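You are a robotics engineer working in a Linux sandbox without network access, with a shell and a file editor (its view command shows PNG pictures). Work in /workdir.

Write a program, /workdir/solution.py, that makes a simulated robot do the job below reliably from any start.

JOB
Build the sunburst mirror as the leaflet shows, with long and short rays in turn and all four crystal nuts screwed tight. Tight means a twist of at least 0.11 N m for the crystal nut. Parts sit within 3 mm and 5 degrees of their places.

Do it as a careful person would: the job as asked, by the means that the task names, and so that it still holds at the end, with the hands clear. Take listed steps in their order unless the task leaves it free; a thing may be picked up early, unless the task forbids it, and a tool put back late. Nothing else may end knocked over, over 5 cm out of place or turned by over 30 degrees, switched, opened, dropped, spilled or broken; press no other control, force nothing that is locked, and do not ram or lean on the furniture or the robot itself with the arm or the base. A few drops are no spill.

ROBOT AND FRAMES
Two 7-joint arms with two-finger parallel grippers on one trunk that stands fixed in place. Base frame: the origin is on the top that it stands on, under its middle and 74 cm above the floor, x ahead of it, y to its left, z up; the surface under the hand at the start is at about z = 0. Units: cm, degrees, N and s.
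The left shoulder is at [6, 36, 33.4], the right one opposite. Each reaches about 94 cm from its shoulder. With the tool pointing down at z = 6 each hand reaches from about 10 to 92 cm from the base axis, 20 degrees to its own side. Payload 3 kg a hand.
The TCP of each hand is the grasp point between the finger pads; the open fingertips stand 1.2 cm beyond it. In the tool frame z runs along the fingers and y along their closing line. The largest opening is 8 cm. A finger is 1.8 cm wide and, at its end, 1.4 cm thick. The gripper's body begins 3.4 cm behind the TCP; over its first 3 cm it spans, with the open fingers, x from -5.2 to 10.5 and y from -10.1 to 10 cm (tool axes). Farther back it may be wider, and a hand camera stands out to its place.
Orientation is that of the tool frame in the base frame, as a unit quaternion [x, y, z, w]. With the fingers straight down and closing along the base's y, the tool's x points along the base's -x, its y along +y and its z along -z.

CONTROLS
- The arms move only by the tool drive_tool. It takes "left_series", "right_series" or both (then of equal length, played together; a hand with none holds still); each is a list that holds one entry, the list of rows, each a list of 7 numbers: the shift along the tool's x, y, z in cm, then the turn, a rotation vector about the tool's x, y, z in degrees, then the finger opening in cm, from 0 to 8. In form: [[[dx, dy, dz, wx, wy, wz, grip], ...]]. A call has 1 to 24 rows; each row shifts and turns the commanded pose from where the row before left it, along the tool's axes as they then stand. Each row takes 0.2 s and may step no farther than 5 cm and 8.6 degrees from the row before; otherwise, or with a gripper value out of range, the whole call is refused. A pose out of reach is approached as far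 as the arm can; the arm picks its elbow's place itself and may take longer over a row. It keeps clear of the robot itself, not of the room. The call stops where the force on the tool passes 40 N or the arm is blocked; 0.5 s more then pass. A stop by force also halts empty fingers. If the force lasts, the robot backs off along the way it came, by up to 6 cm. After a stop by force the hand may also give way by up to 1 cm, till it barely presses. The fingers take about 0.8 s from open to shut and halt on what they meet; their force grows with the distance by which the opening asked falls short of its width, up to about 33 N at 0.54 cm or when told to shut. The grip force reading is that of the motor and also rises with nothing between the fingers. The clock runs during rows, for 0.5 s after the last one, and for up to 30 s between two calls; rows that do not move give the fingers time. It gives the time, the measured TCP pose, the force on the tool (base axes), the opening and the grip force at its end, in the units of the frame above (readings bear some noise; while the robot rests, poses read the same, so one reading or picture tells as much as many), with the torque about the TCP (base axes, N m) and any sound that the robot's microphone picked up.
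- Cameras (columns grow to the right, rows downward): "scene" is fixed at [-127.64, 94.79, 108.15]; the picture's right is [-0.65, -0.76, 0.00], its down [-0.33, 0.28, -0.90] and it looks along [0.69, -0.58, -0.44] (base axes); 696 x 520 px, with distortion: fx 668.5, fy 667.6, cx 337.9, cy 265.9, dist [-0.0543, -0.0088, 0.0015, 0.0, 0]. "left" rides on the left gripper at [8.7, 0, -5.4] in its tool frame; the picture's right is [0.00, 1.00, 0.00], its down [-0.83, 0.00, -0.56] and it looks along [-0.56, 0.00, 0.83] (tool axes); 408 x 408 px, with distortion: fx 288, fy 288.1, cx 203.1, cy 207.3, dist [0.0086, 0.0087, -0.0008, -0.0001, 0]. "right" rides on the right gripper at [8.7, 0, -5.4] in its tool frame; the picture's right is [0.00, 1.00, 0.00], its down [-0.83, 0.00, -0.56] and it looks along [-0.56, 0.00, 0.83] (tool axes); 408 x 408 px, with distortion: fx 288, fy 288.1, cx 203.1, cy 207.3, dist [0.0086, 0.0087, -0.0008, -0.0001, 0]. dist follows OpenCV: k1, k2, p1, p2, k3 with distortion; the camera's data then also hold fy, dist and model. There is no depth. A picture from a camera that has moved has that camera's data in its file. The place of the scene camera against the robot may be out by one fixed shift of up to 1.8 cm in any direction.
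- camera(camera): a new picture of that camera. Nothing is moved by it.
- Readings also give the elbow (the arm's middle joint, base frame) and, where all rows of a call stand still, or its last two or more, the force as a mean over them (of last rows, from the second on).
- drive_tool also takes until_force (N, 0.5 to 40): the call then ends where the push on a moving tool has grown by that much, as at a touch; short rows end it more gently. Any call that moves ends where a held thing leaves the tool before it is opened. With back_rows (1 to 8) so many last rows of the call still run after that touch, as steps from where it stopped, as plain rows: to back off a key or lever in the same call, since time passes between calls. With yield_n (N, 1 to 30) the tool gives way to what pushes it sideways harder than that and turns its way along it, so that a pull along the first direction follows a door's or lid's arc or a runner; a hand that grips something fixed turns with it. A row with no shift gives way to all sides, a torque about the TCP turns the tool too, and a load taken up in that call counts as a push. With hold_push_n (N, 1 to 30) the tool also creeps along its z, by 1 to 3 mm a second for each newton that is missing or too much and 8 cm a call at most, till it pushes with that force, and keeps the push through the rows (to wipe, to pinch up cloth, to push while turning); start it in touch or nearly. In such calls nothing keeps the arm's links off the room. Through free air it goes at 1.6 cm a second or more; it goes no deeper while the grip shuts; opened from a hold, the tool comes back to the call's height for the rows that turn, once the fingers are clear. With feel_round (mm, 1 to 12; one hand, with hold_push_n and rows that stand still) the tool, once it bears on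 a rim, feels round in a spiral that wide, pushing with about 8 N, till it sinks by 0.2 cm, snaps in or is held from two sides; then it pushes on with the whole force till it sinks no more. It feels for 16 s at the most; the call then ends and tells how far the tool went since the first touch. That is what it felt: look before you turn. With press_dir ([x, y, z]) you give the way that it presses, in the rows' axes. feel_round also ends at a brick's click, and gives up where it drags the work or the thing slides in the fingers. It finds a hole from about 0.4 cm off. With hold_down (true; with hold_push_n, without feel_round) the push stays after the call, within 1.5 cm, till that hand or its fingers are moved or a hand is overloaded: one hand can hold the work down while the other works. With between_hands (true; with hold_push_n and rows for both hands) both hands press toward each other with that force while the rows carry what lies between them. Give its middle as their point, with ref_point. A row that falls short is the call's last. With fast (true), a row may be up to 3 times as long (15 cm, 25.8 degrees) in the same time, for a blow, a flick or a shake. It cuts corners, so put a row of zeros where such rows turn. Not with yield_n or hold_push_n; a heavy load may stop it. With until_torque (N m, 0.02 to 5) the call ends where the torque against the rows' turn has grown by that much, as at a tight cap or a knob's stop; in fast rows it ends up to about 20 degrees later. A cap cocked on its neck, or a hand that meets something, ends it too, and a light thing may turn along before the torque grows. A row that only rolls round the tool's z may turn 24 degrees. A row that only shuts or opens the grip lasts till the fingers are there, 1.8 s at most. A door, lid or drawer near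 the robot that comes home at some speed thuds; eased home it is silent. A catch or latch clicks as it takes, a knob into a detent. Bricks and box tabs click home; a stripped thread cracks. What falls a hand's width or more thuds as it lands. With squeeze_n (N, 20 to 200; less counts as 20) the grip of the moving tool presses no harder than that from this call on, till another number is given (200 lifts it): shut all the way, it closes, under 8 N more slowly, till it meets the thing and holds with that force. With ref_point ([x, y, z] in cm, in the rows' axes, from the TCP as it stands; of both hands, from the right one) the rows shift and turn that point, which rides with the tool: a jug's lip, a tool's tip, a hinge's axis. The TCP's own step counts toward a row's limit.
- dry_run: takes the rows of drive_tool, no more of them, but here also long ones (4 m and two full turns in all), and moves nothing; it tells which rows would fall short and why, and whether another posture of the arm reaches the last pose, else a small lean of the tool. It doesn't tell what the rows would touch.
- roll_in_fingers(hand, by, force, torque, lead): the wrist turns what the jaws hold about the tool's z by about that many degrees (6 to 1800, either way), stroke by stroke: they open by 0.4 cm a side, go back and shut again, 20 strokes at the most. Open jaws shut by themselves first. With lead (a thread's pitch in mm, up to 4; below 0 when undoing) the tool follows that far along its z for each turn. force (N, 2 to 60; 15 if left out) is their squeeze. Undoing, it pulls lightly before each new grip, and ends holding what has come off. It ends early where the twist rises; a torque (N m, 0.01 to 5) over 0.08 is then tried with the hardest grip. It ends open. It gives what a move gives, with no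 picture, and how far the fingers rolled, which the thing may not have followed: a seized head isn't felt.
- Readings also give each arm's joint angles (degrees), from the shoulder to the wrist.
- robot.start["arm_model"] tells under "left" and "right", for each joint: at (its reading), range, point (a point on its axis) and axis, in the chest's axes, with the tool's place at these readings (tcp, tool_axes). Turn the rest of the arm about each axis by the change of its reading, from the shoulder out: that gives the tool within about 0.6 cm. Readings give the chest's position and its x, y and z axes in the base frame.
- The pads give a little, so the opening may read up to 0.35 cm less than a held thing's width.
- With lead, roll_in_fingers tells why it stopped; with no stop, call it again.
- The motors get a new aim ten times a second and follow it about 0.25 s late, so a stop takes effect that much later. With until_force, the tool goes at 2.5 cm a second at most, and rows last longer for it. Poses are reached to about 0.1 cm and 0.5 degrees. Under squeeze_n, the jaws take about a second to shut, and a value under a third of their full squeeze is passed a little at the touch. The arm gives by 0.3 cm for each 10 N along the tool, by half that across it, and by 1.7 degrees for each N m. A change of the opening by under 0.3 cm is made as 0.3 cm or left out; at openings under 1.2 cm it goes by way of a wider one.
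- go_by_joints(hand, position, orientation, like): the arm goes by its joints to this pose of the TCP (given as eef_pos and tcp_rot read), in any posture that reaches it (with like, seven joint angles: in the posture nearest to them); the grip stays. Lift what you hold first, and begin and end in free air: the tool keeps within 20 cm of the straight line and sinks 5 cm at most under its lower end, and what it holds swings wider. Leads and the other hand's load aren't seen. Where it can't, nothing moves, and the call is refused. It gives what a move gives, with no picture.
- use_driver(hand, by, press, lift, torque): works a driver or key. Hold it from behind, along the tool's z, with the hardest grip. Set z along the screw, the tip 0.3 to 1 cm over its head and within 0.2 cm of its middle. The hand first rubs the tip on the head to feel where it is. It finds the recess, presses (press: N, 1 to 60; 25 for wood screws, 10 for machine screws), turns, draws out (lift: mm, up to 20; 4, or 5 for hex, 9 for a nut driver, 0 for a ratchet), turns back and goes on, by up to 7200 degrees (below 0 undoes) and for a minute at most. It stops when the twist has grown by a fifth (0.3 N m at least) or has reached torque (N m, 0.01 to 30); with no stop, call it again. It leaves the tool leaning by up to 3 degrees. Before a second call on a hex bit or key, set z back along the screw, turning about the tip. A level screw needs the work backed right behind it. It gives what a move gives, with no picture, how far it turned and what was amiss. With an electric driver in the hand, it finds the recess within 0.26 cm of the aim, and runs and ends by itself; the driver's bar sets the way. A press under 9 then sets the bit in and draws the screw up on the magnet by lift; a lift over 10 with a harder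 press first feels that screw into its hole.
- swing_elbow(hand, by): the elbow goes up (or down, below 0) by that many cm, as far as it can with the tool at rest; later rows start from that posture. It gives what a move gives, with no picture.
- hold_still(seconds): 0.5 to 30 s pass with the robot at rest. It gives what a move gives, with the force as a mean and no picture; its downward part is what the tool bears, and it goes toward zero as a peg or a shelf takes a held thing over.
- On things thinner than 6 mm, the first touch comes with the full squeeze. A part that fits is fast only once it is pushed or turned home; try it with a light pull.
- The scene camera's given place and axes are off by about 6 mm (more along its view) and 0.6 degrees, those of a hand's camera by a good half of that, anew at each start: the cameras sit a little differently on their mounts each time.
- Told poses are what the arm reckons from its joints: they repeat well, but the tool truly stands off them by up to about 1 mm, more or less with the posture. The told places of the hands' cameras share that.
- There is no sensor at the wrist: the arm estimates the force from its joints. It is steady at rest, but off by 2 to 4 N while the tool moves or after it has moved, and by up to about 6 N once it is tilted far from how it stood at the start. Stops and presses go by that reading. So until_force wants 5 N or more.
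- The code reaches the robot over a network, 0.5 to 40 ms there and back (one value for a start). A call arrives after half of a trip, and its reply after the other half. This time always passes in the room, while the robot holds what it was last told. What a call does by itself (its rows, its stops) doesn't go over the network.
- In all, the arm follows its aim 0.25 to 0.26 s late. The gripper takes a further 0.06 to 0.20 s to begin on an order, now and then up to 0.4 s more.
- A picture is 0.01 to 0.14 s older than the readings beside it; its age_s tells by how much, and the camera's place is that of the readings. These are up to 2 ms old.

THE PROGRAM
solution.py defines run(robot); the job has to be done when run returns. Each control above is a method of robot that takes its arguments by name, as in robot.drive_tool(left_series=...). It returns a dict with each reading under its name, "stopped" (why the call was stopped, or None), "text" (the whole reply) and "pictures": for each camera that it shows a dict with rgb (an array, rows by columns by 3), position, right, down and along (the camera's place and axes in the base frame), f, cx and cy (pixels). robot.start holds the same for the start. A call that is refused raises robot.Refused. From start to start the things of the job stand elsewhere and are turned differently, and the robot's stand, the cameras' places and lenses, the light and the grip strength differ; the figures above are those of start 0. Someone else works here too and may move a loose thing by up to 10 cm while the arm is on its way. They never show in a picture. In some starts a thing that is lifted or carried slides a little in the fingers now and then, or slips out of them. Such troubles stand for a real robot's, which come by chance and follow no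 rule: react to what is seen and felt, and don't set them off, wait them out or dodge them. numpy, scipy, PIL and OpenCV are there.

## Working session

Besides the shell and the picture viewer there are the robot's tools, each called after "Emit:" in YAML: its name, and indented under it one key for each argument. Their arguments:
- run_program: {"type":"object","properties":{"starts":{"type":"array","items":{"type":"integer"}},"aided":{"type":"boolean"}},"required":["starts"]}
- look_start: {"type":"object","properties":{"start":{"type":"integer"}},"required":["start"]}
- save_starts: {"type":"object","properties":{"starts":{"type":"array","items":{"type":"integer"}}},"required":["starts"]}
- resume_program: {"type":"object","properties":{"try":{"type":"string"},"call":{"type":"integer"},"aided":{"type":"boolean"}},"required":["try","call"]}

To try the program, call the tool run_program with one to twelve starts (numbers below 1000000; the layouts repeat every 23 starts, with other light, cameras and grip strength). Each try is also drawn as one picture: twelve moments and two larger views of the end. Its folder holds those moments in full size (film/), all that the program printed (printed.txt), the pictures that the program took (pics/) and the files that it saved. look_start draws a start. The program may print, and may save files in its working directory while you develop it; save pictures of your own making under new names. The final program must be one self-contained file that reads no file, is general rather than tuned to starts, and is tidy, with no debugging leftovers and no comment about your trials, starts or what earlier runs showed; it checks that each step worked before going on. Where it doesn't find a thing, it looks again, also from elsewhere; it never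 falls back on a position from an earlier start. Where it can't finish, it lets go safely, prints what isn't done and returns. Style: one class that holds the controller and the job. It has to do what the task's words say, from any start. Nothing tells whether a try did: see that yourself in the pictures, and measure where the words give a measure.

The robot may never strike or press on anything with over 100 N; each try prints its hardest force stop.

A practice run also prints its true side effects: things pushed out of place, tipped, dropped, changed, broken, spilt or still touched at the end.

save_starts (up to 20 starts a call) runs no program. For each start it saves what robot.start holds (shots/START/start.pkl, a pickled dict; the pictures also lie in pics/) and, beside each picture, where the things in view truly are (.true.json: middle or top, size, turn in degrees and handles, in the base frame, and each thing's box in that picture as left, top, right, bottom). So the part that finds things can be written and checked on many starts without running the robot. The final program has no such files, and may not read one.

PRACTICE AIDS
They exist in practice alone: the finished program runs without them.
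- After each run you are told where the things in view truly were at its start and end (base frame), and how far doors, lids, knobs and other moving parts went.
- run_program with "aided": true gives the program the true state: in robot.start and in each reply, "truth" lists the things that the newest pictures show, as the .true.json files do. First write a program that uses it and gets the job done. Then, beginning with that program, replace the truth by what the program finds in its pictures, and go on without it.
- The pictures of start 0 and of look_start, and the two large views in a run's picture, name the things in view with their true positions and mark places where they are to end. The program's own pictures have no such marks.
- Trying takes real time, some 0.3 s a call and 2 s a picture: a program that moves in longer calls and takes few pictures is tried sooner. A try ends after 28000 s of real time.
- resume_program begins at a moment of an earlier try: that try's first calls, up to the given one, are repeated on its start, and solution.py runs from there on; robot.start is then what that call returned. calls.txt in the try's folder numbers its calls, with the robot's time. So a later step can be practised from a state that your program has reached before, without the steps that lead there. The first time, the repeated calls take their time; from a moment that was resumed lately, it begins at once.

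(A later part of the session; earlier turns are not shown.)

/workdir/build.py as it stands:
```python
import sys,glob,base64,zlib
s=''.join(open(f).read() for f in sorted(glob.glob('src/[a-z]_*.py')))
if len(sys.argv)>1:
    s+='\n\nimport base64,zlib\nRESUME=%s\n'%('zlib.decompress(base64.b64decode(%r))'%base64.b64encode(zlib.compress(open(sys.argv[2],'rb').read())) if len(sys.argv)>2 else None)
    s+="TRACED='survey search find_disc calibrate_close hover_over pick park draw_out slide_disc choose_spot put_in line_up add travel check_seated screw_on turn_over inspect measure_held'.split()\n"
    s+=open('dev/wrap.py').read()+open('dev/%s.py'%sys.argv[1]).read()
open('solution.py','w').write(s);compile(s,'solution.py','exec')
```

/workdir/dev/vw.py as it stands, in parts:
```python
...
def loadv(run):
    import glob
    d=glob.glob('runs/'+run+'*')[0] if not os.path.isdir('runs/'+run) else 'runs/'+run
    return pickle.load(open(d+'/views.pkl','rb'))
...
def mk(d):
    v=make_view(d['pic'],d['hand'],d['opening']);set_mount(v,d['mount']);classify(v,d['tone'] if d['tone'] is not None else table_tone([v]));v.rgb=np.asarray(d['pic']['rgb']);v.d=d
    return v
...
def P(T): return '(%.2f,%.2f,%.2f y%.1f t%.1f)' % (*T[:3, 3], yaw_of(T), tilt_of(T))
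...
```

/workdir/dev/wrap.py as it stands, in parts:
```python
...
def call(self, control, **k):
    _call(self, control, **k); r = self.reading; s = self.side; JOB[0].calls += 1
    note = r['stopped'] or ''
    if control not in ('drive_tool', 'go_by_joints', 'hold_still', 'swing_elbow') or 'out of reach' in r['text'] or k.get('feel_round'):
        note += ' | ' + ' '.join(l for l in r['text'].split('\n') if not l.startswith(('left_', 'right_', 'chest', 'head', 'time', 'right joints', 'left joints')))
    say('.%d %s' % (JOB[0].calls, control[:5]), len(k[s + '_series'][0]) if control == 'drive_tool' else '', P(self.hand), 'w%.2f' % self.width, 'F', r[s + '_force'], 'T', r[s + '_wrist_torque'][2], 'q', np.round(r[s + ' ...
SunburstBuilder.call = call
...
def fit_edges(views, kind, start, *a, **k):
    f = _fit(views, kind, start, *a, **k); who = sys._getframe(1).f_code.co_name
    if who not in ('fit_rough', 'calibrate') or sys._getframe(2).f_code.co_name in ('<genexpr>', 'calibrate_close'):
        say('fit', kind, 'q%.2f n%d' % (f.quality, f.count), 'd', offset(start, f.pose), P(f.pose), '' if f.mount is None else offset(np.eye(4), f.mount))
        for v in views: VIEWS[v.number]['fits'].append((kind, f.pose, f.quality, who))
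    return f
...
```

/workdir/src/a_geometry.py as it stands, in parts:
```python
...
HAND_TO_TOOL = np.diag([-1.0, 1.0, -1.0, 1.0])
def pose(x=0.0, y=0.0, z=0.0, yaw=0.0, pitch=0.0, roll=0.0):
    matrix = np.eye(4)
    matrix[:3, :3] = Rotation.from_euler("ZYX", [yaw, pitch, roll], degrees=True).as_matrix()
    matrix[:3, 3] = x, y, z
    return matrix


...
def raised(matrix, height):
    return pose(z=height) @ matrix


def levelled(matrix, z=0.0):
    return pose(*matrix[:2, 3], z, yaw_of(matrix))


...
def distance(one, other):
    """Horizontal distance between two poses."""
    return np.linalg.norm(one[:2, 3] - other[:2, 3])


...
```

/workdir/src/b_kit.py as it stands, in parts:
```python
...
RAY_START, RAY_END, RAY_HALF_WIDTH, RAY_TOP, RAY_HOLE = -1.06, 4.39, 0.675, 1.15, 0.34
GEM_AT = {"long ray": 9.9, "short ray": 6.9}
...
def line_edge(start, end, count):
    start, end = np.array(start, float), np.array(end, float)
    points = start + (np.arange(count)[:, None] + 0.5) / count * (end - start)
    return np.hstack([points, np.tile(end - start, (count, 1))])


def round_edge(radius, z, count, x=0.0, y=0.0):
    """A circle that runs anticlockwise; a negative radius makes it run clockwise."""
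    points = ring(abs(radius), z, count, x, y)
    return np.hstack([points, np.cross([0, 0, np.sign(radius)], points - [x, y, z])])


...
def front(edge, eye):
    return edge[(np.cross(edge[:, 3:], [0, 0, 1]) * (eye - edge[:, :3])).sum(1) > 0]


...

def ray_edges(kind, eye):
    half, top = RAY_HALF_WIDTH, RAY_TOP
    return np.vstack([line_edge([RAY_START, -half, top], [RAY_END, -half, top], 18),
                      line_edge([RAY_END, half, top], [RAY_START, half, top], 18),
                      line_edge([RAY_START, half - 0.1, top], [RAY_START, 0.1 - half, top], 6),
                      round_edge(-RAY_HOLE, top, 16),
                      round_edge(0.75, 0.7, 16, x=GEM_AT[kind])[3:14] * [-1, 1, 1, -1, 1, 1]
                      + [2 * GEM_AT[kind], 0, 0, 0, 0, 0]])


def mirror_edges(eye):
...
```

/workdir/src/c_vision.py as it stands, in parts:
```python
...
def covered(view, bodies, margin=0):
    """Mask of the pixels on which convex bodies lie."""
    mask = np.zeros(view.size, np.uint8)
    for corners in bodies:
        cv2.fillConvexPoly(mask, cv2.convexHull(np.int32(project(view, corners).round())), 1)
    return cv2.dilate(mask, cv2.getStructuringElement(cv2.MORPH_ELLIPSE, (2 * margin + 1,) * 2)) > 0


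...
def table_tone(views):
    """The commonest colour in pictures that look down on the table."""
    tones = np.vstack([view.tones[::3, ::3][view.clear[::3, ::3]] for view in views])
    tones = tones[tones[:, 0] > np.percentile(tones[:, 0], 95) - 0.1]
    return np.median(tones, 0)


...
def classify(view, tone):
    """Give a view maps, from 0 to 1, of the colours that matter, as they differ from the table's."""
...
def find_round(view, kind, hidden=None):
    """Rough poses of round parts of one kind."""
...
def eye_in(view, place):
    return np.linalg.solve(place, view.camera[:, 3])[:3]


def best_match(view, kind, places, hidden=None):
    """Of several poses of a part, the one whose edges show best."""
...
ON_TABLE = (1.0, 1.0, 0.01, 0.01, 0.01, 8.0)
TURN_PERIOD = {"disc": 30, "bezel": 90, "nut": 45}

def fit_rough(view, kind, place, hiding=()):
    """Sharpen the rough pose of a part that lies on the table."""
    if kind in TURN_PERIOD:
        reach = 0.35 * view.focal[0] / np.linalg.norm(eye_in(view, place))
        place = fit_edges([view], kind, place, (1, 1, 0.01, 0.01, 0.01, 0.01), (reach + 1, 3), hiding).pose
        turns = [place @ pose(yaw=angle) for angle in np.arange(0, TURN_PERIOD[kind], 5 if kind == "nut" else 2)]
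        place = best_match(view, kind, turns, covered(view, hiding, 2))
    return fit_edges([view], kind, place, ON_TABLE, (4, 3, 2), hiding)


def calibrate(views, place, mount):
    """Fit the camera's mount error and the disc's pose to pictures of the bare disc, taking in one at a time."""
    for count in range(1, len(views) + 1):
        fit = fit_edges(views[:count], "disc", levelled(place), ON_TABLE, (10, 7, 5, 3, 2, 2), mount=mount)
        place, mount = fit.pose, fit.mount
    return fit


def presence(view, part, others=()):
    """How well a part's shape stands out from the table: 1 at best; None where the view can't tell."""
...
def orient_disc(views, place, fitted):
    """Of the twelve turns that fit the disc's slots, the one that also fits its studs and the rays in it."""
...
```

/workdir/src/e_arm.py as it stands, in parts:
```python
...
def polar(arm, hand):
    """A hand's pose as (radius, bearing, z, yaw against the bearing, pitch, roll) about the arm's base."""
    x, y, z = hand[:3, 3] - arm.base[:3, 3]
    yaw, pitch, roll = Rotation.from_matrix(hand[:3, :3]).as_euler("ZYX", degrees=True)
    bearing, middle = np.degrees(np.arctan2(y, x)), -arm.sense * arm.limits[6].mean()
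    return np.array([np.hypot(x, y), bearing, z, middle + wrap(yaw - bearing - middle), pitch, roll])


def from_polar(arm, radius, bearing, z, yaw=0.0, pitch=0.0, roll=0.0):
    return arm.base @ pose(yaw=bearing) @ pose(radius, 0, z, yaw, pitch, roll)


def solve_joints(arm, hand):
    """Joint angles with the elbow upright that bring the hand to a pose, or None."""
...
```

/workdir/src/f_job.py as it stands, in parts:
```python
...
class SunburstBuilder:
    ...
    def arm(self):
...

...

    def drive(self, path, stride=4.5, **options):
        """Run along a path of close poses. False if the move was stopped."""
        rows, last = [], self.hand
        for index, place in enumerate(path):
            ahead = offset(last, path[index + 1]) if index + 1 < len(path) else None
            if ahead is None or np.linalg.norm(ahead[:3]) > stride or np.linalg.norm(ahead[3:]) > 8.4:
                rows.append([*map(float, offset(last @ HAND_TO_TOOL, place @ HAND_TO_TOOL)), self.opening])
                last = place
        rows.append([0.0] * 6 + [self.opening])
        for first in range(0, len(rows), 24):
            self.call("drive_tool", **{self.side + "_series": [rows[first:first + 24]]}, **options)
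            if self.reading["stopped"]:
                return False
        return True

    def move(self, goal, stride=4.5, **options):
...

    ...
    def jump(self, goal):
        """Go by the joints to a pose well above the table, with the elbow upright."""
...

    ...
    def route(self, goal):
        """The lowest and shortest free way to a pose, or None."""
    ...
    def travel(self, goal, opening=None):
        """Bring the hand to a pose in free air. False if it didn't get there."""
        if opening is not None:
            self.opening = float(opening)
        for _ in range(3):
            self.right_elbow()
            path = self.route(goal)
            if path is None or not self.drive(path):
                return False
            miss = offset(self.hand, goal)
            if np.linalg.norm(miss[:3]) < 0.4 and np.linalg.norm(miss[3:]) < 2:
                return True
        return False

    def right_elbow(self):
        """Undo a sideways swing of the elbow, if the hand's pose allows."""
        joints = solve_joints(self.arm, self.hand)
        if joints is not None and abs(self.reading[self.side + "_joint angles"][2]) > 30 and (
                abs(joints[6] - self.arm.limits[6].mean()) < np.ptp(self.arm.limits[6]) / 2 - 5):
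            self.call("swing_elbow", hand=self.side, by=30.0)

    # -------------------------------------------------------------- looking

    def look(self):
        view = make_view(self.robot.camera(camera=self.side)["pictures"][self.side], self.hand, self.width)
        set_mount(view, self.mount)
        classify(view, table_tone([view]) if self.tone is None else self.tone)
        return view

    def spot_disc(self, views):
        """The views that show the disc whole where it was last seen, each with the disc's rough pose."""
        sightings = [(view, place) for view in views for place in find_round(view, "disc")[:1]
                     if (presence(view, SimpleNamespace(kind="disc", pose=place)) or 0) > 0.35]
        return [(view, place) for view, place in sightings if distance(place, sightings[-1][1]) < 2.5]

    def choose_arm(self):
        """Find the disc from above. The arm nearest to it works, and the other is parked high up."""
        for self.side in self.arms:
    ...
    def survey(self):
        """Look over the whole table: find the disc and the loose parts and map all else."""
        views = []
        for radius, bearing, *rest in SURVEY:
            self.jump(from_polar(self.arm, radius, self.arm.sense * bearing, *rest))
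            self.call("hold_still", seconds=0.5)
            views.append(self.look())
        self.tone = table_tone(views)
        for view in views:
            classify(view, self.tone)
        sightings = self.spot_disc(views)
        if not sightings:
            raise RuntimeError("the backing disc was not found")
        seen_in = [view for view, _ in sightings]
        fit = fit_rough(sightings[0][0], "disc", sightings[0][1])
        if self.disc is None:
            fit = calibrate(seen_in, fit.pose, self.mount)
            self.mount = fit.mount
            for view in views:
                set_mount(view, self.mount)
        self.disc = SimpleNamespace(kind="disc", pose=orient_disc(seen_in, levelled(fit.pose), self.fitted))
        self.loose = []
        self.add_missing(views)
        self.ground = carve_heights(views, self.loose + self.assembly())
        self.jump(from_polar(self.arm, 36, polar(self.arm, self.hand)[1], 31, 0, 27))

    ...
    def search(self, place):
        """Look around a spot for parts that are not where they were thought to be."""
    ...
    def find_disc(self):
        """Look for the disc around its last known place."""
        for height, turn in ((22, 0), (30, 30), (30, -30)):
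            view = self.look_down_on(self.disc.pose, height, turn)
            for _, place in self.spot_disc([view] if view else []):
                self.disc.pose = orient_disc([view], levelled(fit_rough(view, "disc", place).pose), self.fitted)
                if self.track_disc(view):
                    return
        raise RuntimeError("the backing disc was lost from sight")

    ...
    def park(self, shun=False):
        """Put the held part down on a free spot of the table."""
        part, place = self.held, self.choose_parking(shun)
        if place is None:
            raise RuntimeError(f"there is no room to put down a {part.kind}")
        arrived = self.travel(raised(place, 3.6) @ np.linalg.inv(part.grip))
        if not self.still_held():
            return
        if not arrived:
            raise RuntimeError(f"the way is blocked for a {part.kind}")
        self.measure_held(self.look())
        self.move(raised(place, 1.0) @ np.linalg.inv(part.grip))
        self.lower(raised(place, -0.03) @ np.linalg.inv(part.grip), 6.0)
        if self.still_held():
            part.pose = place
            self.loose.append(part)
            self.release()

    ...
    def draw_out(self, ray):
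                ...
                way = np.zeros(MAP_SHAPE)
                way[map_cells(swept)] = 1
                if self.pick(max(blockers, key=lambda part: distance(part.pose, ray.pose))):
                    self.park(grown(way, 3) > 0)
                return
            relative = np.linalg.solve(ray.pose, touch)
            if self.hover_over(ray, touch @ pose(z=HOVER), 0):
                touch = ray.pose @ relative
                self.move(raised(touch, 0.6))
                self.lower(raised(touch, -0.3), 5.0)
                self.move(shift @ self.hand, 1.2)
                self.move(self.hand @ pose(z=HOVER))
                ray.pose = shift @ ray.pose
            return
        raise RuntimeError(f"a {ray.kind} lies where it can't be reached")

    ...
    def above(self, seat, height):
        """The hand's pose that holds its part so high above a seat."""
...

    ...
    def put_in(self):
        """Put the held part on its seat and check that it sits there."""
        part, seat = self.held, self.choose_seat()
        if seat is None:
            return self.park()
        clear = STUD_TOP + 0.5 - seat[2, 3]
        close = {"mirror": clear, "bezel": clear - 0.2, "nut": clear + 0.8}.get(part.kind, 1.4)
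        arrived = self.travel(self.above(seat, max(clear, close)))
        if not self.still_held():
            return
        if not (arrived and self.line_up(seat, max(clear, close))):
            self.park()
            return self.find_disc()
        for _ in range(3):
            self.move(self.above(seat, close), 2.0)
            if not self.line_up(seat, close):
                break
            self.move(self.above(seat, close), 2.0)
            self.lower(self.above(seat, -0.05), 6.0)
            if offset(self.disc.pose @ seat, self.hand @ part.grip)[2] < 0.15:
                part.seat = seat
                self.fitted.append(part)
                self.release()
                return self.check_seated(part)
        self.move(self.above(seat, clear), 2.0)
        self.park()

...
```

View /workdir/v/a.png

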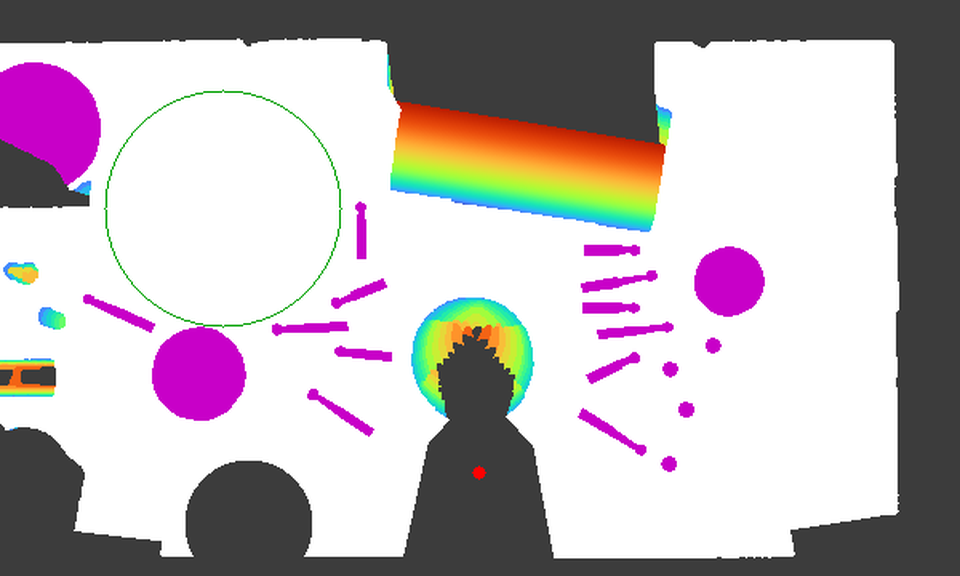

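```bash
cd /workdir && export OMP_NUM_THREADS=1 OPENBLAS_NUM_THREADS=1 && cat > /tmp/a.py <<'EOF'
__name__='x';exec(open('dev/vw.py').read())
for run in('009_start4','009_start0'):
  V=loadv(run)[:13]
  W=[mk(d) for d in V];tone=table_tone(W[1:])
  for i,v in enumerate(W):
    classify(v,tone)
    for p in find_round(v,'disc'):
        f=fit_rough(v,'disc',p);print(i,P(f.pose),'q%.2f n%d'%(f.quality,f.count),presence(v,SimpleNamespace(kind='disc',pose=p)))
EOF
python /tmp/a.py; cat dev/t2.py
```

```text
0 (23.75,-35.13,-0.00 y4.4 t0.0) q1.00 n299 0.9262509
2 (23.62,-34.91,-0.00 y4.6 t0.0) q1.00 n107 None
3 (23.70,-34.99,-0.00 y4.4 t0.0) q0.99 n228 0.9586157
4 (23.75,-35.05,-0.00 y4.4 t0.0) q0.99 n238 0.96936405
5 (23.83,-35.11,0.00 y4.4 t0.0) q1.00 n136 None
8 (59.53,33.22,0.00 y6.9 t0.0) q0.22 n183 0.54187214
0 (28.77,-44.74,-0.00 y-2.4 t0.0) q1.00 n290 0.9313325
2 (28.49,-44.90,-0.00 y27.6 t0.0) q0.84 n279 0.9443568
3 (28.70,-44.82,-0.01 y27.7 t0.0) q0.87 n310 0.93925697
4 (28.85,-44.60,-0.00 y27.6 t0.0) q0.89 n249 0.9417213
exec(open('dev/off.py').read())
from multiprocessing import Pool
def one(s):
    L,V=survey_views(s);TP=true_parts(L['truth']);t0=time.time();D=[p for p in TP if p.kind=='disc'][0]
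    W=[v for v in V if v.cam==L['hand'] and v.tag!='cal'];tone=table_tone(W[:1])
    for v in W: classify(v,tone)
    S=[(v,p) for v in W for p in find_round(v,'disc')[:1]];S=[(v,p) for v,p in S if (presence(v,SimpleNamespace(kind='disc',pose=p)) or 0)>.5]
    f=fit_rough(S[0][0],'disc',S[0][1]);f=calibrate([v for v,p in S],f.pose,np.eye(4))
    f2=calibrate([v for v,p in S]+V[-3:],f.pose,f.mount)
    msg='%d n%d q%.2f dm%s e%.2f '%(s,len(S),f.quality,offset(f2.mount,f.mount),distance(f.pose,D.pose))
    for v in W: set_mount(v,f.mount)
    W=W[1:];P=[]
    for k in('disc','long ray','short ray','mirror','bezel','nut'):
        F=find_parts(W,k,P);n=KIT.get(k,1);P+=F[:n]
        miss=[t for t in TP if t.kind==k and not any(distance(t.pose,f.pose)<.5 for f in F[:n])]
        msg+='| %s %s'%(k[:2],'MISS ' if miss or len(F)<n else '')+'%.2f/%.2f'%(min([f.quality for f in F[:n]],default=0),min([f.score for f in F[:n]],default=0))+''.join(' x%.2f/%.2f'%(f.quality,f.score) for f in F[n:n+1])
    pickle.dump((f.mount,P),open('v/parts%d.pkl'%s,'wb'))
    return msg+' t%.0f'%(time.time()-t0)
with Pool(2) as p:
    for m in p.imap(one,list(map(int,sys.argv[1:]))): print(m)
```

```bash
cd /workdir && export OMP_NUM_THREADS=1 OPENBLAS_NUM_THREADS=1 && cat > ed.py <<'EOF'
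"""tiny editing helper"""
import re
def rep(f,a,b,n=1):
    f='src/'+{'a':'a_geometry','b':'b_kit','c':'c_vision','d':'d_map','e':'e_arm','f':'f_job'}[f]+'.py';s=open(f).read()
    assert s.count(a)>=1 and (n==0 or s.count(a)==n),(s.count(a),a[:60]);open(f,'w').write(s.replace(a,b))
def fn(f,name,new):
    """replace a function or method by new text"""
    f='src/'+{'a':'a_geometry','b':'b_kit','c':'c_vision','d':'d_map','e':'e_arm','f':'f_job'}[f]+'.py';s=open(f).read()
    m=re.search(r'^( *)def %s\(.*?(?=^\1[^ \n]|^[^ \n]|\Z)'%name,s,re.S|re.M);assert m,name
    old=m.group(0);tail=old[len(old.rstrip('\n')):]
    open(f,'w').write(s[:m.start()]+(new.strip('\n')+tail if new.strip() else '')+s[m.end():])
EOF
cat > /tmp/e.py <<'EOF'
from ed import *
fn('b','ray_edges','''
def ray_edges(kind, eye):
    half, top = RAY_HALF_WIDTH, RAY_TOP
    ends = [line_edge([RAY_START, half - 0.1, z], [RAY_START, 0.1 - half, z], 6) for z in (top, 0)]
    gem = round_edge(0.75, 0.7, 16, x=GEM_AT[kind])
    return np.vstack([line_edge([RAY_START, -half, top], [RAY_END, -half, top], 18),
                      line_edge([RAY_END, half, top], [RAY_START, half, top], 18),
                      ends[0], front(ends[1], eye), round_edge(-RAY_HOLE, top, 16),
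                      gem[gem[:, 0] > GEM_AT[kind] - 0.4]])
''')
fn('c','fit_rough','''
def fit_rough(view, kind, place, hiding=()):
    """Sharpen the rough pose of a part that lies on the table."""
    if kind in TURN_PERIOD:
        reach = 0.35 * view.focal[0] / np.linalg.norm(eye_in(view, place))
        place = fit_edges([view], kind, place, (1, 1, 0.01, 0.01, 0.01, 0.01), (reach + 1, 3), hiding).pose
        turns = [place @ pose(yaw=angle) for angle in np.arange(0, TURN_PERIOD[kind], 5 if kind == "nut" else 2)]
        place = best_match(view, kind, turns, covered(view, hiding, 2))
    elif kind in GEM_AT:
        place = fit_edges([view], kind, place, (0.05, 1, 0.01, 0.01, 0.01, 8), (6, 3), hiding).pose
        shifts = [place @ pose(x=shift) for shift in np.arange(-0.72, 0.73, 0.08)]
        place = best_match(view, kind, shifts, covered(view, hiding, 2))
    return fit_edges([view], kind, place, ON_TABLE, (3, 2, 2), hiding)
''')
fn('f','spot_disc','''
    def spot_disc(self, views):
        """The views that show the disc whole where it was last seen, each with the disc's pose."""
        fits = [(view, fit_rough(view, "disc", place)) for view in views for place in find_round(view, "disc")
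                if (presence(view, SimpleNamespace(kind="disc", pose=place)) or 0) > 0.35]
        sightings = [(view, levelled(fit.pose)) for view, fit in fits if fit.quality > (0.5 if self.fitted else 0.65)]
        return [(view, place) for view, place in sightings if distance(place, sightings[-1][1]) < 1.5]
''')
rep('f','''        fit = fit_rough(sightings[0][0], "disc", sightings[0][1])
        if self.disc is None:
            fit = calibrate(seen_in, fit.pose, self.mount)
            self.mount = fit.mount
''','''        place = sightings[0][1]
        if self.disc is None:
            fit = calibrate(seen_in, place, self.mount)
            self.mount, place = fit.mount, levelled(fit.pose)
''')
rep('f','orient_disc(seen_in, levelled(fit.pose), self.fitted)','orient_disc(seen_in, place, self.fitted)')
rep('f','orient_disc([view], levelled(fit_rough(view, "disc", place).pose), self.fitted)','orient_disc([view], place, self.fitted)')
fn('f','right_elbow','''
    def right_elbow(self):
        """Undo a sideways swing of the elbow."""
        _, lean, swung, *_ = self.reading[self.side + "_joint angles"]
        joints = solve_joints(self.arm, self.hand)
        if abs(swung) > 75:
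            rest = from_polar(self.arm, 38, np.clip(polar(self.arm, self.hand)[1], -70, 70), 33, 0, 20)
            path = self.route(rest)
            if path is not None and self.drive(path):
                self.jump(rest)
        elif abs(swung) > 30 and abs(lean) > 15 and joints is not None and (
                abs(joints[6] - self.arm.limits[6].mean()) < np.ptp(self.arm.limits[6]) / 2 - 5):
            self.call("swing_elbow", hand=self.side, by=30.0)
''')
fn('f','lower','''
    def lower(self, goal, stride=0.4):
        """Move gently to a pose. False if something was touched on the way."""
        return self.move(goal, stride, until_force=7.0)
''')
rep('f','''                self.move(raised(touch, 0.6))
                self.lower(raised(touch, -0.3), 5.0)
                self.move(shift @ self.hand, 1.2)
''','''                self.move(raised(touch, 0.3), 2.0)
                press = dict(hold_push_n=8.0, press_dir=(-(touch @ HAND_TO_TOOL)[2, :3]).tolist())
                self.drive([self.hand], rests=6, **press)
                self.move(shift @ self.hand, 1.0, **press)
''')
rep('f','def drive(self, path, stride=4.5, **options):','def drive(self, path, stride=4.5, rests=1, **options):')
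rep('f','rows.append([0.0] * 6 + [self.opening])','rows += [[0.0] * 6 + [self.opening]] * rests')
rep('f','self.lower(raised(place, -0.03) @ np.linalg.inv(part.grip), 6.0)','self.lower(raised(place, -0.03) @ np.linalg.inv(part.grip), 0.25)')
rep('f','self.lower(self.above(seat, -0.05), 6.0)','self.lower(self.above(seat, -0.05), 0.2)')
EOF
python /tmp/e.py 2>&1 || (cp /tmp/e.py e_tmp.py && python e_tmp.py); sed -i "s/\[\[2, 3, 6\]\]/[[1, 2, 3, 6]]/" dev/wrap.py; python build.py m1 && echo built
```

```text
built
```

Emit:
run_program:
  starts: [0,4]

```text
start 0: the program ran to its end; ended at 277 s after 199 calls; force stops 1, the hardest at 40 N; side effects: none; picture: runs/010_start0/film.png
truly, at the start (base frame, cm): backing disc middle [28.7, -44.5, 1.7], turned -92.0 degrees; long gold ray middle [17.9, -26.0, 0.6], turned 106.0 degrees; short silver ray middle [23.9, -16.4, 0.6], turned 81.0 degrees; long gold ray middle [28.1, -17.4, 0.6], turned 94.0 degrees; short silver ray middle [33.3, -22.8, 0.6], turned 91.0 degrees; long gold ray middle [37.6, -18.9, 0.6], turned 88.0 degrees; short silver ray middle [43.0, -30.3, 0.6], turned 97.0 degrees; long gold ray middle [15.0, -58.8, 0.6], turned -95.0 degrees; short silver ray middle [20.9, -62.8, 0.6], turned -85.0 degrees; long gold ray middle [26.7, -65.4, 0.6], turned -93.0 degrees; short silver ray middle [30.4, -62.4, 0.6], turned -86.0 degrees; long gold ray middle [36.4, -68.5, 0.6], turned -97.0 degrees; short silver ray middle [41.5, -66.5, 0.6], turned -84.0 degrees; gold-rimmed mirror middle [36.7, -85.5, 0.8], turned -112.0 degrees; copper bezel middle [27.0, 0.4, 0.8], turned -57.0 degrees; crystal nut middle [28.8, -74.8, 1.6], turned -54.0 degrees
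truly, at the end (base frame, cm): backing disc middle [28.6, -5.3, 1.7], turned -106.0 degrees; long gold ray middle [9.9, -71.5, 0.6], turned -84.0 degrees; short silver ray middle [50.3, 1.4, 0.6], turned 90.0 degrees; long gold ray middle [38.5, -2.7, 1.2], turned 15.0 degrees; short silver ray middle [47.3, -15.7, 0.6], turned 51.0 degrees; long gold ray middle [31.4, 4.4, 1.2], turned 74.0 degrees; short silver ray middle [43.0, -30.3, 0.6], turned 97.0 degrees; long gold ray middle [15.0, -58.8, 0.6], turned -95.0 degrees; short silver ray middle [20.9, -62.8, 0.6], turned -85.0 degrees; long gold ray middle [26.7, -65.4, 0.6], turned -93.0 degrees; gold-rimmed mirror middle [36.7, -85.5, 0.8], turned -112.0 degrees; copper bezel middle [60.8, -14.1, 0.8], turned -59.0 degrees; crystal nut middle [28.8, -74.8, 1.6], turned -54.0 degrees; crystal nut middle [15.4, -75.3, 1.6], turned -112.0 degrees; crystal nut middle [16.0, -70.5, 1.6], turned -83.0 degrees; drop rack middle [21.0, 34.5, 2.3], turned -90.0 degrees
t 277.3 fitted 2 cpu 26

start 4: the program ran to its end; ended at 296 s after 224 calls; force stops 0; side effects: none; picture: runs/010_start4/film.png
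truly, at the start (base frame, cm): backing disc middle [23.9, -34.9, 1.7], turned -86.0 degrees; long gold ray middle [15.6, -13.8, 0.6], turned 56.0 degrees; short silver ray middle [25.0, -17.6, 0.6], turned 84.0 degrees; long gold ray middle [28.9, -9.1, 0.6], turned 92.0 degrees; short silver ray middle [34.5, -16.9, 0.6], turned 112.0 degrees; long gold ray middle [37.3, -4.9, 0.6], turned 87.0 degrees; short silver ray middle [42.9, -11.7, 0.6], turned 73.0 degrees; short silver ray middle [22.8, -57.1, 0.6], turned -65.0 degrees; long gold ray middle [28.5, -60.5, 0.6], turned -84.0 degrees; short silver ray middle [32.2, -56.9, 0.6], turned -90.0 degrees; long gold ray middle [36.3, -58.3, 0.6], turned -80.0 degrees; short silver ray middle [41.2, -56.9, 0.6], turned -90.0 degrees; gold-rimmed mirror middle [36.2, -75.5, 0.8], turned -82.0 degrees; copper bezel middle [21.6, 8.3, 0.8], turned -80.0 degrees; crystal nut middle [22.5, -66.3, 1.6], turned -122.0 degrees; crystal nut middle [26.1, -72.9, 1.6], turned -95.0 degrees
truly, at the end (base frame, cm): backing disc middle [44.7, -4.1, 1.7], turned -42.0 degrees; long gold ray middle [15.6, -13.8, 0.6], turned 56.0 degrees; short silver ray middle [13.6, 15.5, 0.6], turned 57.0 degrees; long gold ray middle [54.6, -6.3, 1.2], turned -12.0 degrees; short silver ray middle [39.0, -45.4, 0.6], turned 9.0 degrees; long gold ray middle [51.5, 3.4, 1.2], turned 48.0 degrees; short silver ray middle [20.9, -3.3, 0.6], turned 15.0 degrees; short silver ray middle [22.8, -57.1, 0.6], turned -65.0 degrees; long gold ray middle [28.5, -60.5, 0.6], turned -84.0 degrees; short silver ray middle [32.2, -56.9, 0.6], turned -90.0 degrees; long gold ray middle [36.3, -58.3, 0.6], turned -80.0 degrees; short silver ray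 middle [41.2, -56.9, 0.6], turned -90.0 degrees; gold-rimmed mirror middle [36.2, -75.5, 0.8], turned -82.0 degrees; copper bezel middle [21.6, 8.3, 0.8], turned -80.0 degrees; crystal finial middle [30.0, 30.5, 1.9], turned -90.0 degrees; copper stem middle [37.5, 35.5, 6.3], turned -90.0 degrees
t 295.7 fitted 2 cpu 24
```

```bash
cd /workdir && cat > lg.sh <<'EOF'
#!/bin/bash
# lg.sh run from to [pattern to drop]
awk -v a=$2 -v b=$3 '$1>=a && $1<=b' runs/$1*/dev.log | grep -v -E "^ *[0-9.]+ +(${4:-NOTHING})" | sed -E 's/ cam \[.*//; s/ +/ /g; s/-0\. /0 /g; s/ 0\. / 0 /g' | cut -c1-${5:-170}
EOF
chmod +x lg.sh; ./lg.sh 010_start0 145 280 "look|travel|measure_held|hover_over|<hover|<measure"
```

```text
 146.8 .104 drive 14 (22.68,-29.67,7.00 y-14.1 t41.6) w0.00 F [0.6, 2.4, 2.9] T 0.3 q [ 2 12 169 6] 
 146.8 fit long ray q0.78 n69 d [ 0.03 -0.05 0 0 0 0.47] (19.31,-30.84,-0.00 y105.5 t0.0) 
 146.8 fit long ray q0.93 n69 d [ 0.11 0 0 0 0 0.07] (19.29,-30.73,-0.00 y105.5 t0.0) 
 146.8 fit long ray q0.93 n69 d [ 0 -0.07 0 0 0 0.35] (19.29,-30.74,-0.00 y105.5 t0.0) 
 146.8 fit long ray q0.93 n69 d [ 0.08 0 0 0 0 0.03] (19.29,-30.73,-0.00 y105.5 t0.0) 
 148.2 .106 drive 4 (18.83,-28.58,3.03 y-13.9 t42.2) w0.00 F [0.4, 2.2, 2.3] T 0.32 q [ 11 15 172 2] 
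 150.1 .107 drive 7 (18.90,-28.60,2.72 y-13.9 t42.2) w0.00 F [1.4, 2.2, 3.6] T 0.3 q [ 12 15 171 2] 
 152.8 .108 drive 11 (27.53,-26.20,2.48 y-13.9 t42.2) w0.00 F [1.0, 1.2, 0.9] T 0.14 q [ 18 12 157 8] 
 153.9 .109 drive 3 (31.40,-27.25,6.87 y-13.9 t42.2) w0.00 F [1.8, 0.8, 2.1] T 0.29 q [ 12 10 153 10] 
 153.9 <pick False cpu1
 153.9 pick long ray(27.98,-28.40,0.00 y105.5 t0.0)
 158.2 .110 drive 18 (26.60,-23.23,7.12 y105.2 t22.0) w2.40 F [0.6, -0.6, 1.2] T 0.03 q [ -4 10 174 -23] 
 158.2 fit long ray q0.12 n69 d [0 -0.03 0 0. 0 1.82] (28.01,-28.40,0.00 y107.4 t0.0) 
 158.2 fit long ray q0.14 n69 d [-0.01 0.01 0 0 0 -0.6 ] (28.10,-28.72,0.00 y106.8 t0.0) 
 158.2 search (27.98,-28.40,0.00 y105.5 t0.0)
 161.8 .112 drive 15 (32.74,-26.74,20.04 y19.1 t25.3) w2.40 F [1.7, 0.9, 1.8] T 0.09 q [-19 -3 158 1] 
 161.8 fit disc q1.00 n138 d [ 0.04 -0.08 -0.02 0.02 0.01 0.05] (28.79,-44.61,-0.02 y87.5 t0.0) 
 161.8 <pick False cpu0
 161.8 pick long ray(25.23,-29.12,0.00 y109.7 t0.0)
 165.8 .114 drive 16 (23.13,-23.13,6.70 y109.8 t31.6) w2.40 F [0.5, -0.9, 0.0] T -0.04 q [ -3 0 174 -14] 
 165.8 fit long ray q0.74 n69 d [ 0.03 0.22 0 0 0 -1.19] (25.25,-29.03,0.00 y109.8 t0.0) 
 165.8 fit long ray q0.93 n69 d [ 0.1 0 0 0 0 0.01] (25.19,-28.86,-0.00 y109.8 t0.0) 
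 165.8 fit long ray q0.70 n69 d [ 0.01 -0.04 0 0 0 0.06] (25.27,-29.09,0.00 y109.8 t0.0) 
 165.8 fit long ray q0.93 n69 d [ 0.09 0 0 0 0 0.01] (25.19,-28.86,0.00 y109.8 t0.0) 
 166.8 .116 drive 2 (23.81,-24.93,3.59 y109.8 t31.9) w2.40 F [-0.5, -1.5, 2.5] T 0.15 q [ 6 -3 172 -3] 
 168.7 .117 drive 7 (24.15,-26.00,1.64 y109.6 t32.2) w2.40 F [-0.7, -0.4, 1.1] T 0.31 q [ 12 -5 169 2] 
 169.8 .118 drive 2 (24.15,-26.00,1.64 y109.6 t32.2) w1.32 F [-0.6, -0.3, 1.1] T 0.3 q [ 12 -5 169 2] 
 171.2 .119 drive 4 (23.36,-23.98,5.06 y109.8 t32.0) w1.32 F [0.7, -1.9, -0.1] T 0.06 q [ 2 -1 173 -8] 
 171.2 park
 177.3 .120 drive 24 (13.04,-68.59,5.95 y-74.0 t32.0) w1.32 F [2.1, 1.7, 0.4] T 0.16 q [ 24 -47 145 -18] 
 178.4 .121 drive 3 (9.53,-69.77,5.14 y-83.8 t32.1) w1.32 F [1.3, 2.8, 0.5] T 0.24 q [ 27 -47 143 -19] 
 178.4 fit long ray q0.98 n44 d [0 -0.11 0 0.03 0.15 -0.35] (9.09,-66.76,3.50 y-84.2 t0.3) 
 179.3 .123 drive 2 (9.69,-69.83,2.75 y-84.0 t31.8) w1.32 F [0.8, 1.4, 0.3] T 0.18 q [ 31 -44 142 -21] 
 181.0 .124 drive 6 (9.75,-69.87,1.66 y-84.0 t32.0) w1.32 F [1.6, 0.1, 2.7] T 0.17 q [ 33 -42 141 -22] 
 182.1 .125 drive 2 (9.74,-69.87,1.55 y-84.0 t32.0) w2.44 F [1.5, 0.7, 1.0] T 0.2 q [ 33 -42 141 -22] 
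 183.4 .126 drive 4 (9.66,-69.81,6.56 y-84.0 t32.0) w2.44 F [0.5, 2.3, 0.4] T 0.12 q [ 25 -50 143 -18] 
 183.4 slide_disc
 184.8 .127 swing (9.66,-69.85,6.57 y-84.0 t31.9) w2.44 F [1.1, 1.7, 0.7] T 0.17 q [ 17 -27 144 -7] | right hand out of reach, approached as far as the arm can: row 1
 187.8 .128 drive 12 (29.64,-39.20,9.03 y-7.6 t22.0) w2.04 F [1.4, 0.2, 1.9] T -0.04 q [ -7 7 170 -1] 
 187.8 fit disc q0.97 n204 d [-0.06 -0.05 -0.07 0.04 0 -0.07] (28.84,-44.67,-0.07 y87.5 t0.0) 
 188.7 .130 drive 2 (28.35,-39.04,5.32 y-7.6 t22.0) w2.04 F [2.0, 0.7, 2.4] T 0.07 q [ 1 7 171 0] 
 190.6 .131 drive 7 (27.64,-39.05,3.40 y-7.7 t22.0) w2.04 F [1.2, 1.4, 2.9] T 0.29 q [ 6 6 172 2] 
 191.9 .132 drive 2 (27.64,-39.04,3.39 y-7.7 t22.0) w0.44 F [1.4, 1.8, 2.8] T 0.31 q [ 6 6 172 2] 
 196.2 .133 drive 24 (28.62,-13.31,3.32 y-7.7 t21.9) w0.44 F [0.4, -2.2, 1.3] T 0.05 q [ 16 31 158 29] stopped in row 19 (right hand): the force on the tool passed its li
 197.3 .134 drive 2 (28.62,-13.31,3.34 y-7.7 t21.9) w2.04 F [0.2, -0.5, 1.5] T 0.09 q [ 16 31 158 29] 
 198.4 .135 drive 3 (30.85,-13.57,8.87 y-7.7 t21.9) w2.04 F [2.2, 0.8, 1.0] T 0.19 q [ 4 34 157 26] 
 198.4 find_disc
 200.3 .136 drive 7 (34.02,-16.05,22.05 y35.2 t25.2) w2.04 F [0.6, 0.0, -0.1] T 0.02 q [-12 31 146 -5] 
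 200.3 fit disc q1.00 n256 d [ 0 0. -0.05 0 0.04 -0.04] (28.95,-19.10,-0.05 y79.1 t0.0) 
 200.3 slide_disc
 202.1 .138 drive 5 (28.45,-13.30,9.49 y45.3 t0.1) w2.04 F [0.8, 0.6, 0.7] T -0.03 q [ -5 37 170 -8] 
 202.1 fit disc q1.00 n221 d [ 0.14 -0.09 -0.01 0.02 0.23 -0.6 ] (29.06,-18.99,-0.01 y78.5 t0.2) 
 203.3 .140 drive 2 (28.68,-13.19,5.38 y45.3 t0.4) w2.04 F [0.7, -1.0, 0.9] T 0.01 q [ 9 23 167 22] 
 205.1 .141 drive 6 (28.73,-13.16,3.50 y45.3 t0.5) w2.04 F [1.4, -1.0, 1.7] T 0.1 q [ 14 11 164 30] 
 206.3 .142 drive 2 (28.72,-13.16,3.50 y45.3 t0.4) w0.44 F [1.1, -0.2, 1.6] T 0.08 q [ 14 11 164 30] 
 208.4 .143 drive 11 (29.09,-0.92,3.46 y45.1 t0.2) w0.00 F [1.3, 0.7, -0.3] T 0.06 q [ 21 20 149 36] stopped in row 9 (right hand): the held thing left the tool; the comm
 209.7 .144 drive 2 (29.08,-0.93,3.46 y45.1 t0.1) w2.00 F [1.5, 0.9, -0.4] T 0.04 q [ 21 20 149 36] 
 210.8 .145 drive 3 (29.07,-0.95,9.47 y45.1 t0.1) w2.00 F [0.2, 0.9, 0.2] T 0.02 q [ 10 34 152 23] 
 210.8 find_disc
 212.4 .146 drive 5 (32.59,-2.74,22.01 y51.5 t25.0) w2.00 F [1.7, -0.1, 0.6] T 0.11 q [ 3 38 130 1] 
 212.4 fit disc q1.00 n305 d [-0.01 0 -0.04 0 0.01 0 ] (28.49,-10.25,-0.04 y76.9 t0.0) 
 212.4 slide_disc
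 214.1 .148 drive 5 (28.33,-4.49,9.47 y54.8 t0.3) w2.00 F [0.7, -0.1, 0.9] T -0.03 q [ 5 37 158 8] 
 214.1 fit disc q0.99 n213 d [ 0.11 -0.08 0 -0.01 0.24 -0.01] (28.59,-10.16,0.00 y76.9 t0.2) 
 215.1 .150 drive 2 (28.36,-4.45,5.43 y54.8 t0.3) w2.00 F [0.8, 0.4, 1.1] T 0.09 q [ 15 26 156 22] 
 216.8 .151 drive 6 (28.38,-4.32,3.42 y54.8 t0.3) w2.00 F [1.9, -0.1, 1.3] T 0.24 q [ 19 20 154 27] 
 217.9 .152 drive 2 (28.36,-4.32,3.41 y54.8 t0.3) w0.42 F [1.2, 0.3, 1.4] T 0.27 q [ 19 20 154 27] 
 219.4 .153 drive 6 (29.42,1.85,3.50 y54.6 t0.1) w0.00 F [0.3, 1.1, 1.9] T 0.06 q [ 24 22 144 28] stopped in row 6 (right hand): the held thing left the tool; the command
 220.7 .154 drive 2 (29.42,1.84,3.49 y54.6 t0.1) w2.00 F [0.4, 1.1, 1.9] T 0.06 q [ 24 22 144 28] 
 221.8 .155 drive 3 (29.38,1.79,9.45 y54.6 t0.2) w2.00 F [1.3, -0.6, -0.5] T -0.01 q [ 13 34 148 18] 
 221.8 find_disc
 223.4 .156 drive 5 (32.57,0.06,22.05 y53.4 t25.0) w2.00 F [3.0, 0.0, 0.7] T -0.08 q [ 8 39 126 4] 
 223.4 fit disc q1.00 n294 d [-0.01 0 -0.07 0 0.03 0 ] (28.69,-5.37,-0.07 y74.0 t0.0) 
 223.4 calibrate_close
 224.7 .158 drive 3 (30.53,-2.94,18.01 y53.5 t28.2) w8.00 F [1.6, 0.7, 1.2] T 0.11 q [ 8 39 132 4] 
 228.2 .160 drive 15 (28.60,-5.34,10.01 y-26.2 t0.4) w8.00 F [0.3, 0.2, 0.0] T 0.05 q [ 3 35 160 83] 
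 231.6 .162 drive 14 (31.83,-1.39,5.97 y53.2 t0.4) w8.00 F [-0.3, 1.6, 0.6] T 0.1 q [ 20 35 147 26] 
 232.7 .164 swing (31.83,-1.38,5.97 y53.1 t0.3) w8.00 F [0.3, 0.8, 1.1] T 0.09 q [ 18 26 148 19] | right hand out of reach, approached as far as the arm can: row 1 stops 
 236.0 .165 drive 14 (28.65,-5.44,9.89 y133.8 t0.3) w8.00 F [2.3, 0.8, 1.7] T 0.1 q [ 5 57 159 -70] 
 239.1 .167 drive 13 (25.35,-7.55,7.06 y-146.6 t0.3) w8.00 F [1.5, -0.8, 0.6] T -0.07 q [ 12 56 163 -127] 
 239.1 fit disc q1.00 n304 d [-0.09 -0.06 0 0 0 0.13] (28.72,-5.47,-0.00 y74.1 t0.0) [ 0.02 0.06 -0.47 -0.05 0.12 0.01]
 239.1 fit disc q1.00 n608 d [ 0.06 0.11 0 0 0 0.05] (28.63,-5.38,-0.00 y74.2 t0.0) [ 0.19 0.1 -0.49 -0.02 0.04 -0.01]
 239.1 fit disc q0.99 n811 d [ 0.04 0.01 0 0 0 -0.16] (28.64,-5.34,0.00 y74.0 t0.0) [ 0.26 0.01 -0.5 -0.26 -0.06 0.13]
 239.1 fit disc q0.99 n1095 d [ 0 0.02 0 0 0 -0.03] (28.62,-5.33,0.00 y74.0 t0.0) [ 0.27 0.02 -0.5 -0.24 -0.07 0.15]
 239.1 fit disc q0.99 n1329 d [ 0 0. 0 0 0 -0.02] (28.62,-5.33,0.00 y73.9 t0.0) [ 0.28 0.02 -0.51 -0.23 -0.08 0.17]
 239.1 CHECKPOINT placed 168
 239.1 add long ray
 239.1 pick long ray(50.93,-7.95,0.00 y32.0 t0.0)
 245.3 .169 drive 24 (48.71,-5.25,7.23 y60.5 t0.3) w2.44 F [-0.4, 0.3, 1.1] T 0.02 q [ 25 19 131 -12] 
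 247.0 .170 drive 6 (53.61,-6.28,7.31 y32.2 t0.1) w2.44 F [-0.5, 1.1, 0.7] T 0.23 q [ 28 13 124 8] 
 247.0 fit long ray q0.95 n75 d [ 0.06 0.06 0 0 0 -0.55] (50.70,-7.97,0.00 y30.9 t0.0) 
 247.0 fit long ray q0.97 n75 d [ 0.02 0.01 0 0 0 -0.08] (50.72,-7.95,0.00 y30.9 t0.0) 
 247.0 fit long ray q0.67 n75 d [-0.06 0.1 0 0 0 -1.1 ] (50.83,-7.89,-0.00 y30.9 t0.0) 
 247.0 fit long ray q0.97 n75 d [-0.05 0.01 0 0 0 -0.03] (50.72,-7.95,-0.00 y30.9 t0.0) 
 248.0 .172 drive 2 (53.28,-6.41,3.59 y30.9 t0.3) w2.44 F [1.1, -0.1, 1.0] T 0.13 q [ 32 11 123 11] 
 249.9 .173 drive 7 (53.32,-6.35,1.37 y30.9 t0.2) w2.44 F [1.0, -0.2, 0.0] T -0.05 q [ 36 10 123 11] 
 251.0 .174 drive 2 (53.32,-6.36,1.37 y30.9 t0.2) w1.32 F [1.0, -0.1, -0.2] T -0.05 q [ 36 10 123 11] 
 252.1 .175 drive 3 (53.36,-6.37,5.30 y30.9 t0.2) w1.32 F [0.0, -0.1, 0.1] T -0.01 q [ 30 12 124 10] 
 252.1 put_in
 254.1 .176 drive 7 (30.89,2.65,5.26 y74.0 t0.3) w1.32 F [1.4, -0.5, -0.8] T 0.0 q [ 22 22 143 1] 
 254.1 line_up (5.25,0.00,0.50 y0.0 t0.0) 3.4
 254.1 fit long ray q0.78 n51 d [ 0.02 0.02 0.01 -0.03 0.36 -0.01] (30.03,-0.27,3.93 y74.0 t0.7) 
 254.1 fit disc q1.00 n103 d [-0.02 0 -0.01 -0.01 0.17 0 ] (28.62,-5.35,-0.01 y73.9 t0.2) 
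 255.2 .178 drive 3 (30.94,2.54,3.25 y74.0 t0.2) w1.32 F [0.5, 0.6, 0.0] T -0.02 q [ 25 18 142 4] 
 255.2 line_up (5.25,0.00,0.50 y0.0 t0.0) 1.4
 255.2 fit long ray q0.73 n51 d [-0.02 0 0.02 -0.04 0.2 -0.08] (30.08,-0.40,1.91 y73.9 t0.4) 
 255.2 fit disc q1.00 n87 d [ 0.01 0.01 -0.02 -0.01 0.1 0 ] (28.61,-5.33,-0.02 y73.9 t0.1) 
 256.2 .180 drive 2 (30.87,2.69,3.28 y74.0 t0.7) w1.32 F [0.8, 0.4, -0.3] T 0.0 q [ 25 18 142 4] 
 258.6 .181 drive 9 (30.93,2.66,1.95 y74.0 t0.5) w1.32 F [0.2, 0.6, 0.0] T 0.03 q [ 27 16 141 5] stopped in row 9 (right hand): the force on the tool changed by as much a
 259.6 .182 drive 2 (30.93,2.66,1.94 y74.0 t0.5) w2.40 F [0.3, 0.6, 0.2] T 0.03 q [ 27 16 141 5] 
 260.9 .183 drive 4 (30.93,2.66,6.94 y74.0 t0.5) w2.40 F [1.4, 0.8, -0.6] T 0.1 q [ 19 25 144 -1] 
 260.9 check_seated long ray(30.08,-0.40,1.91 y73.9 t0.4)
 260.9 fit disc q1.00 n106 d [ 0.02 0.02 -0.01 0 0.15 -0.01] (28.59,-5.31,-0.01 y73.9 t0.2) 
 260.9 fit long ray q0.89 n75 d [-0.06 -0.03 0.29 -0.07 0.73 -0.09] (30.06,-0.33,0.76 y73.8 t0.9) 
 260.9 <check_seated v? cpu0
 260.9 <put_in v? cpu0
 260.9 add long ray
 260.9 pick long ray(55.29,-0.21,0.00 y36.0 t0.0)
 263.3 .185 drive 8 (57.75,1.59,7.40 y36.0 t0.3) w2.40 F [0.9, 1.8, 0.4] T -0.03 q [ 38 13 106 8] 
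 263.3 fit long ray q0.68 n75 d [ 0.01 0.09 0 0. 0 -0.52] (54.98,-0.24,0.00 y35.5 t0.0) 
 263.3 fit long ray q0.97 n75 d [-0.06 0.01 0 0. 0 -0.1 ] (55.12,-0.13,0.00 y35.4 t0.0) 
 263.3 fit long ray q0.93 n75 d [-0.04 0.17 0 0 0 -0.55] (55.16,-0.10,-0.00 y35.5 t0.0) 
 263.3 fit long ray q0.97 n75 d [ 0.03 0 0. 0 0. -0.07] (55.12,-0.13,-0.00 y35.4 t0.0) 
 264.3 .187 drive 2 (57.60,1.61,3.54 y35.6 t0.3) w2.40 F [0.0, 0.9, 0.9] T 0.09 q [ 42 12 105 9] 
 266.2 .188 drive 7 (57.58,1.67,1.35 y35.2 t0.3) w2.40 F [0.4, 1.7, 1.2] T 0.16 q [ 45 11 104 10] 
 267.7 .189 drive 2 (57.58,1.67,1.35 y35.2 t0.3) w1.32 F [0.3, 1.6, 1.1] T 0.16 q [ 45 11 104 10] 
 269.0 .190 drive 4 (57.63,1.65,5.34 y35.6 t0.3) w1.32 F [0.7, 0.8, -0.3] T 0.19 q [ 40 12 106 9] 
 269.0 put_in
 270.7 .191 drive 6 (36.59,-3.21,5.19 y13.7 t0.1) w1.32 F [0.3, -0.5, 0.1] T 0.15 q [ 19 9 146 41] 
 270.7 line_up (2.63,-4.55,0.50 y-60.0 t0.0) 3.4
 270.7 fit long ray q0.92 n51 d [-0.02 0.03 0.01 -0.03 0.47 -0.3 ] (33.60,-3.91,3.85 y13.4 t0.4) 
 270.7 fit disc q1.00 n100 d [ 0.03 0.01 -0.01 0.1 0.07 0.61] (28.60,-5.28,-0.01 y74.5 t0.1) 
 271.7 .193 drive 2 (36.68,-3.21,3.21 y14.7 t0.1) w1.32 F [0.3, -0.7, 0.9] T 0.12 q [ 22 7 145 42] 
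 271.7 line_up (2.63,-4.55,0.50 y-60.0 t0.0) 1.4
 271.7 fit long ray q0.92 n51 d [-0.03 -0.04 0.01 -0.04 0.1 0.08] (33.69,-4.01,1.88 y14.5 t0.5) 
 271.7 fit disc q1.00 n81 d [-0.01 -0.01 0.01 0.09 0.06 -0.05] (28.60,-5.29,0.01 y74.5 t0.1) 
 272.6 .195 drive 2 (36.66,-3.22,3.20 y14.7 t0.8) w1.32 F [0.1, 0.2, 0.5] T 0.13 q [ 22 6 145 43] 
 274.9 .196 drive 9 (36.71,-3.19,1.96 y14.8 t0.4) w1.32 F [0.1, -0.2, 2.5] T 0.2 q [ 25 6 144 42] stopped in row 9 (right hand): the force on the tool changed by as much 
 276.0 .197 drive 2 (36.71,-3.19,1.95 y14.8 t0.4) w2.40 F [0.5, 0.5, 1.5] T 0.18 q [ 25 6 144 42] 
 277.3 .198 drive 4 (36.64,-3.22,6.96 y14.8 t0.4) w2.40 F [0.7, 0.9, -0.6] T -0.01 q [ 16 11 147 39] 
 277.3 check_seated long ray(33.69,-4.01,1.88 y14.5 t0.5)
 277.3 fit disc q1.00 n99 d [ 0.01 -0.01 0 0.11 0.06 -0.06] (28.61,-5.28,0.00 y74.4 t0.1) 
 277.3 fit long ray q0.88 n75 d [-0.02 0 0.27 0 0.48 0.18] (33.68,-3.97,0.76 y14.6 t0.6) 
 277.3 <check_seated v? cpu0
 277.3 <put_in v? cpu0
 277.3 CHECKPOINT end 199
```

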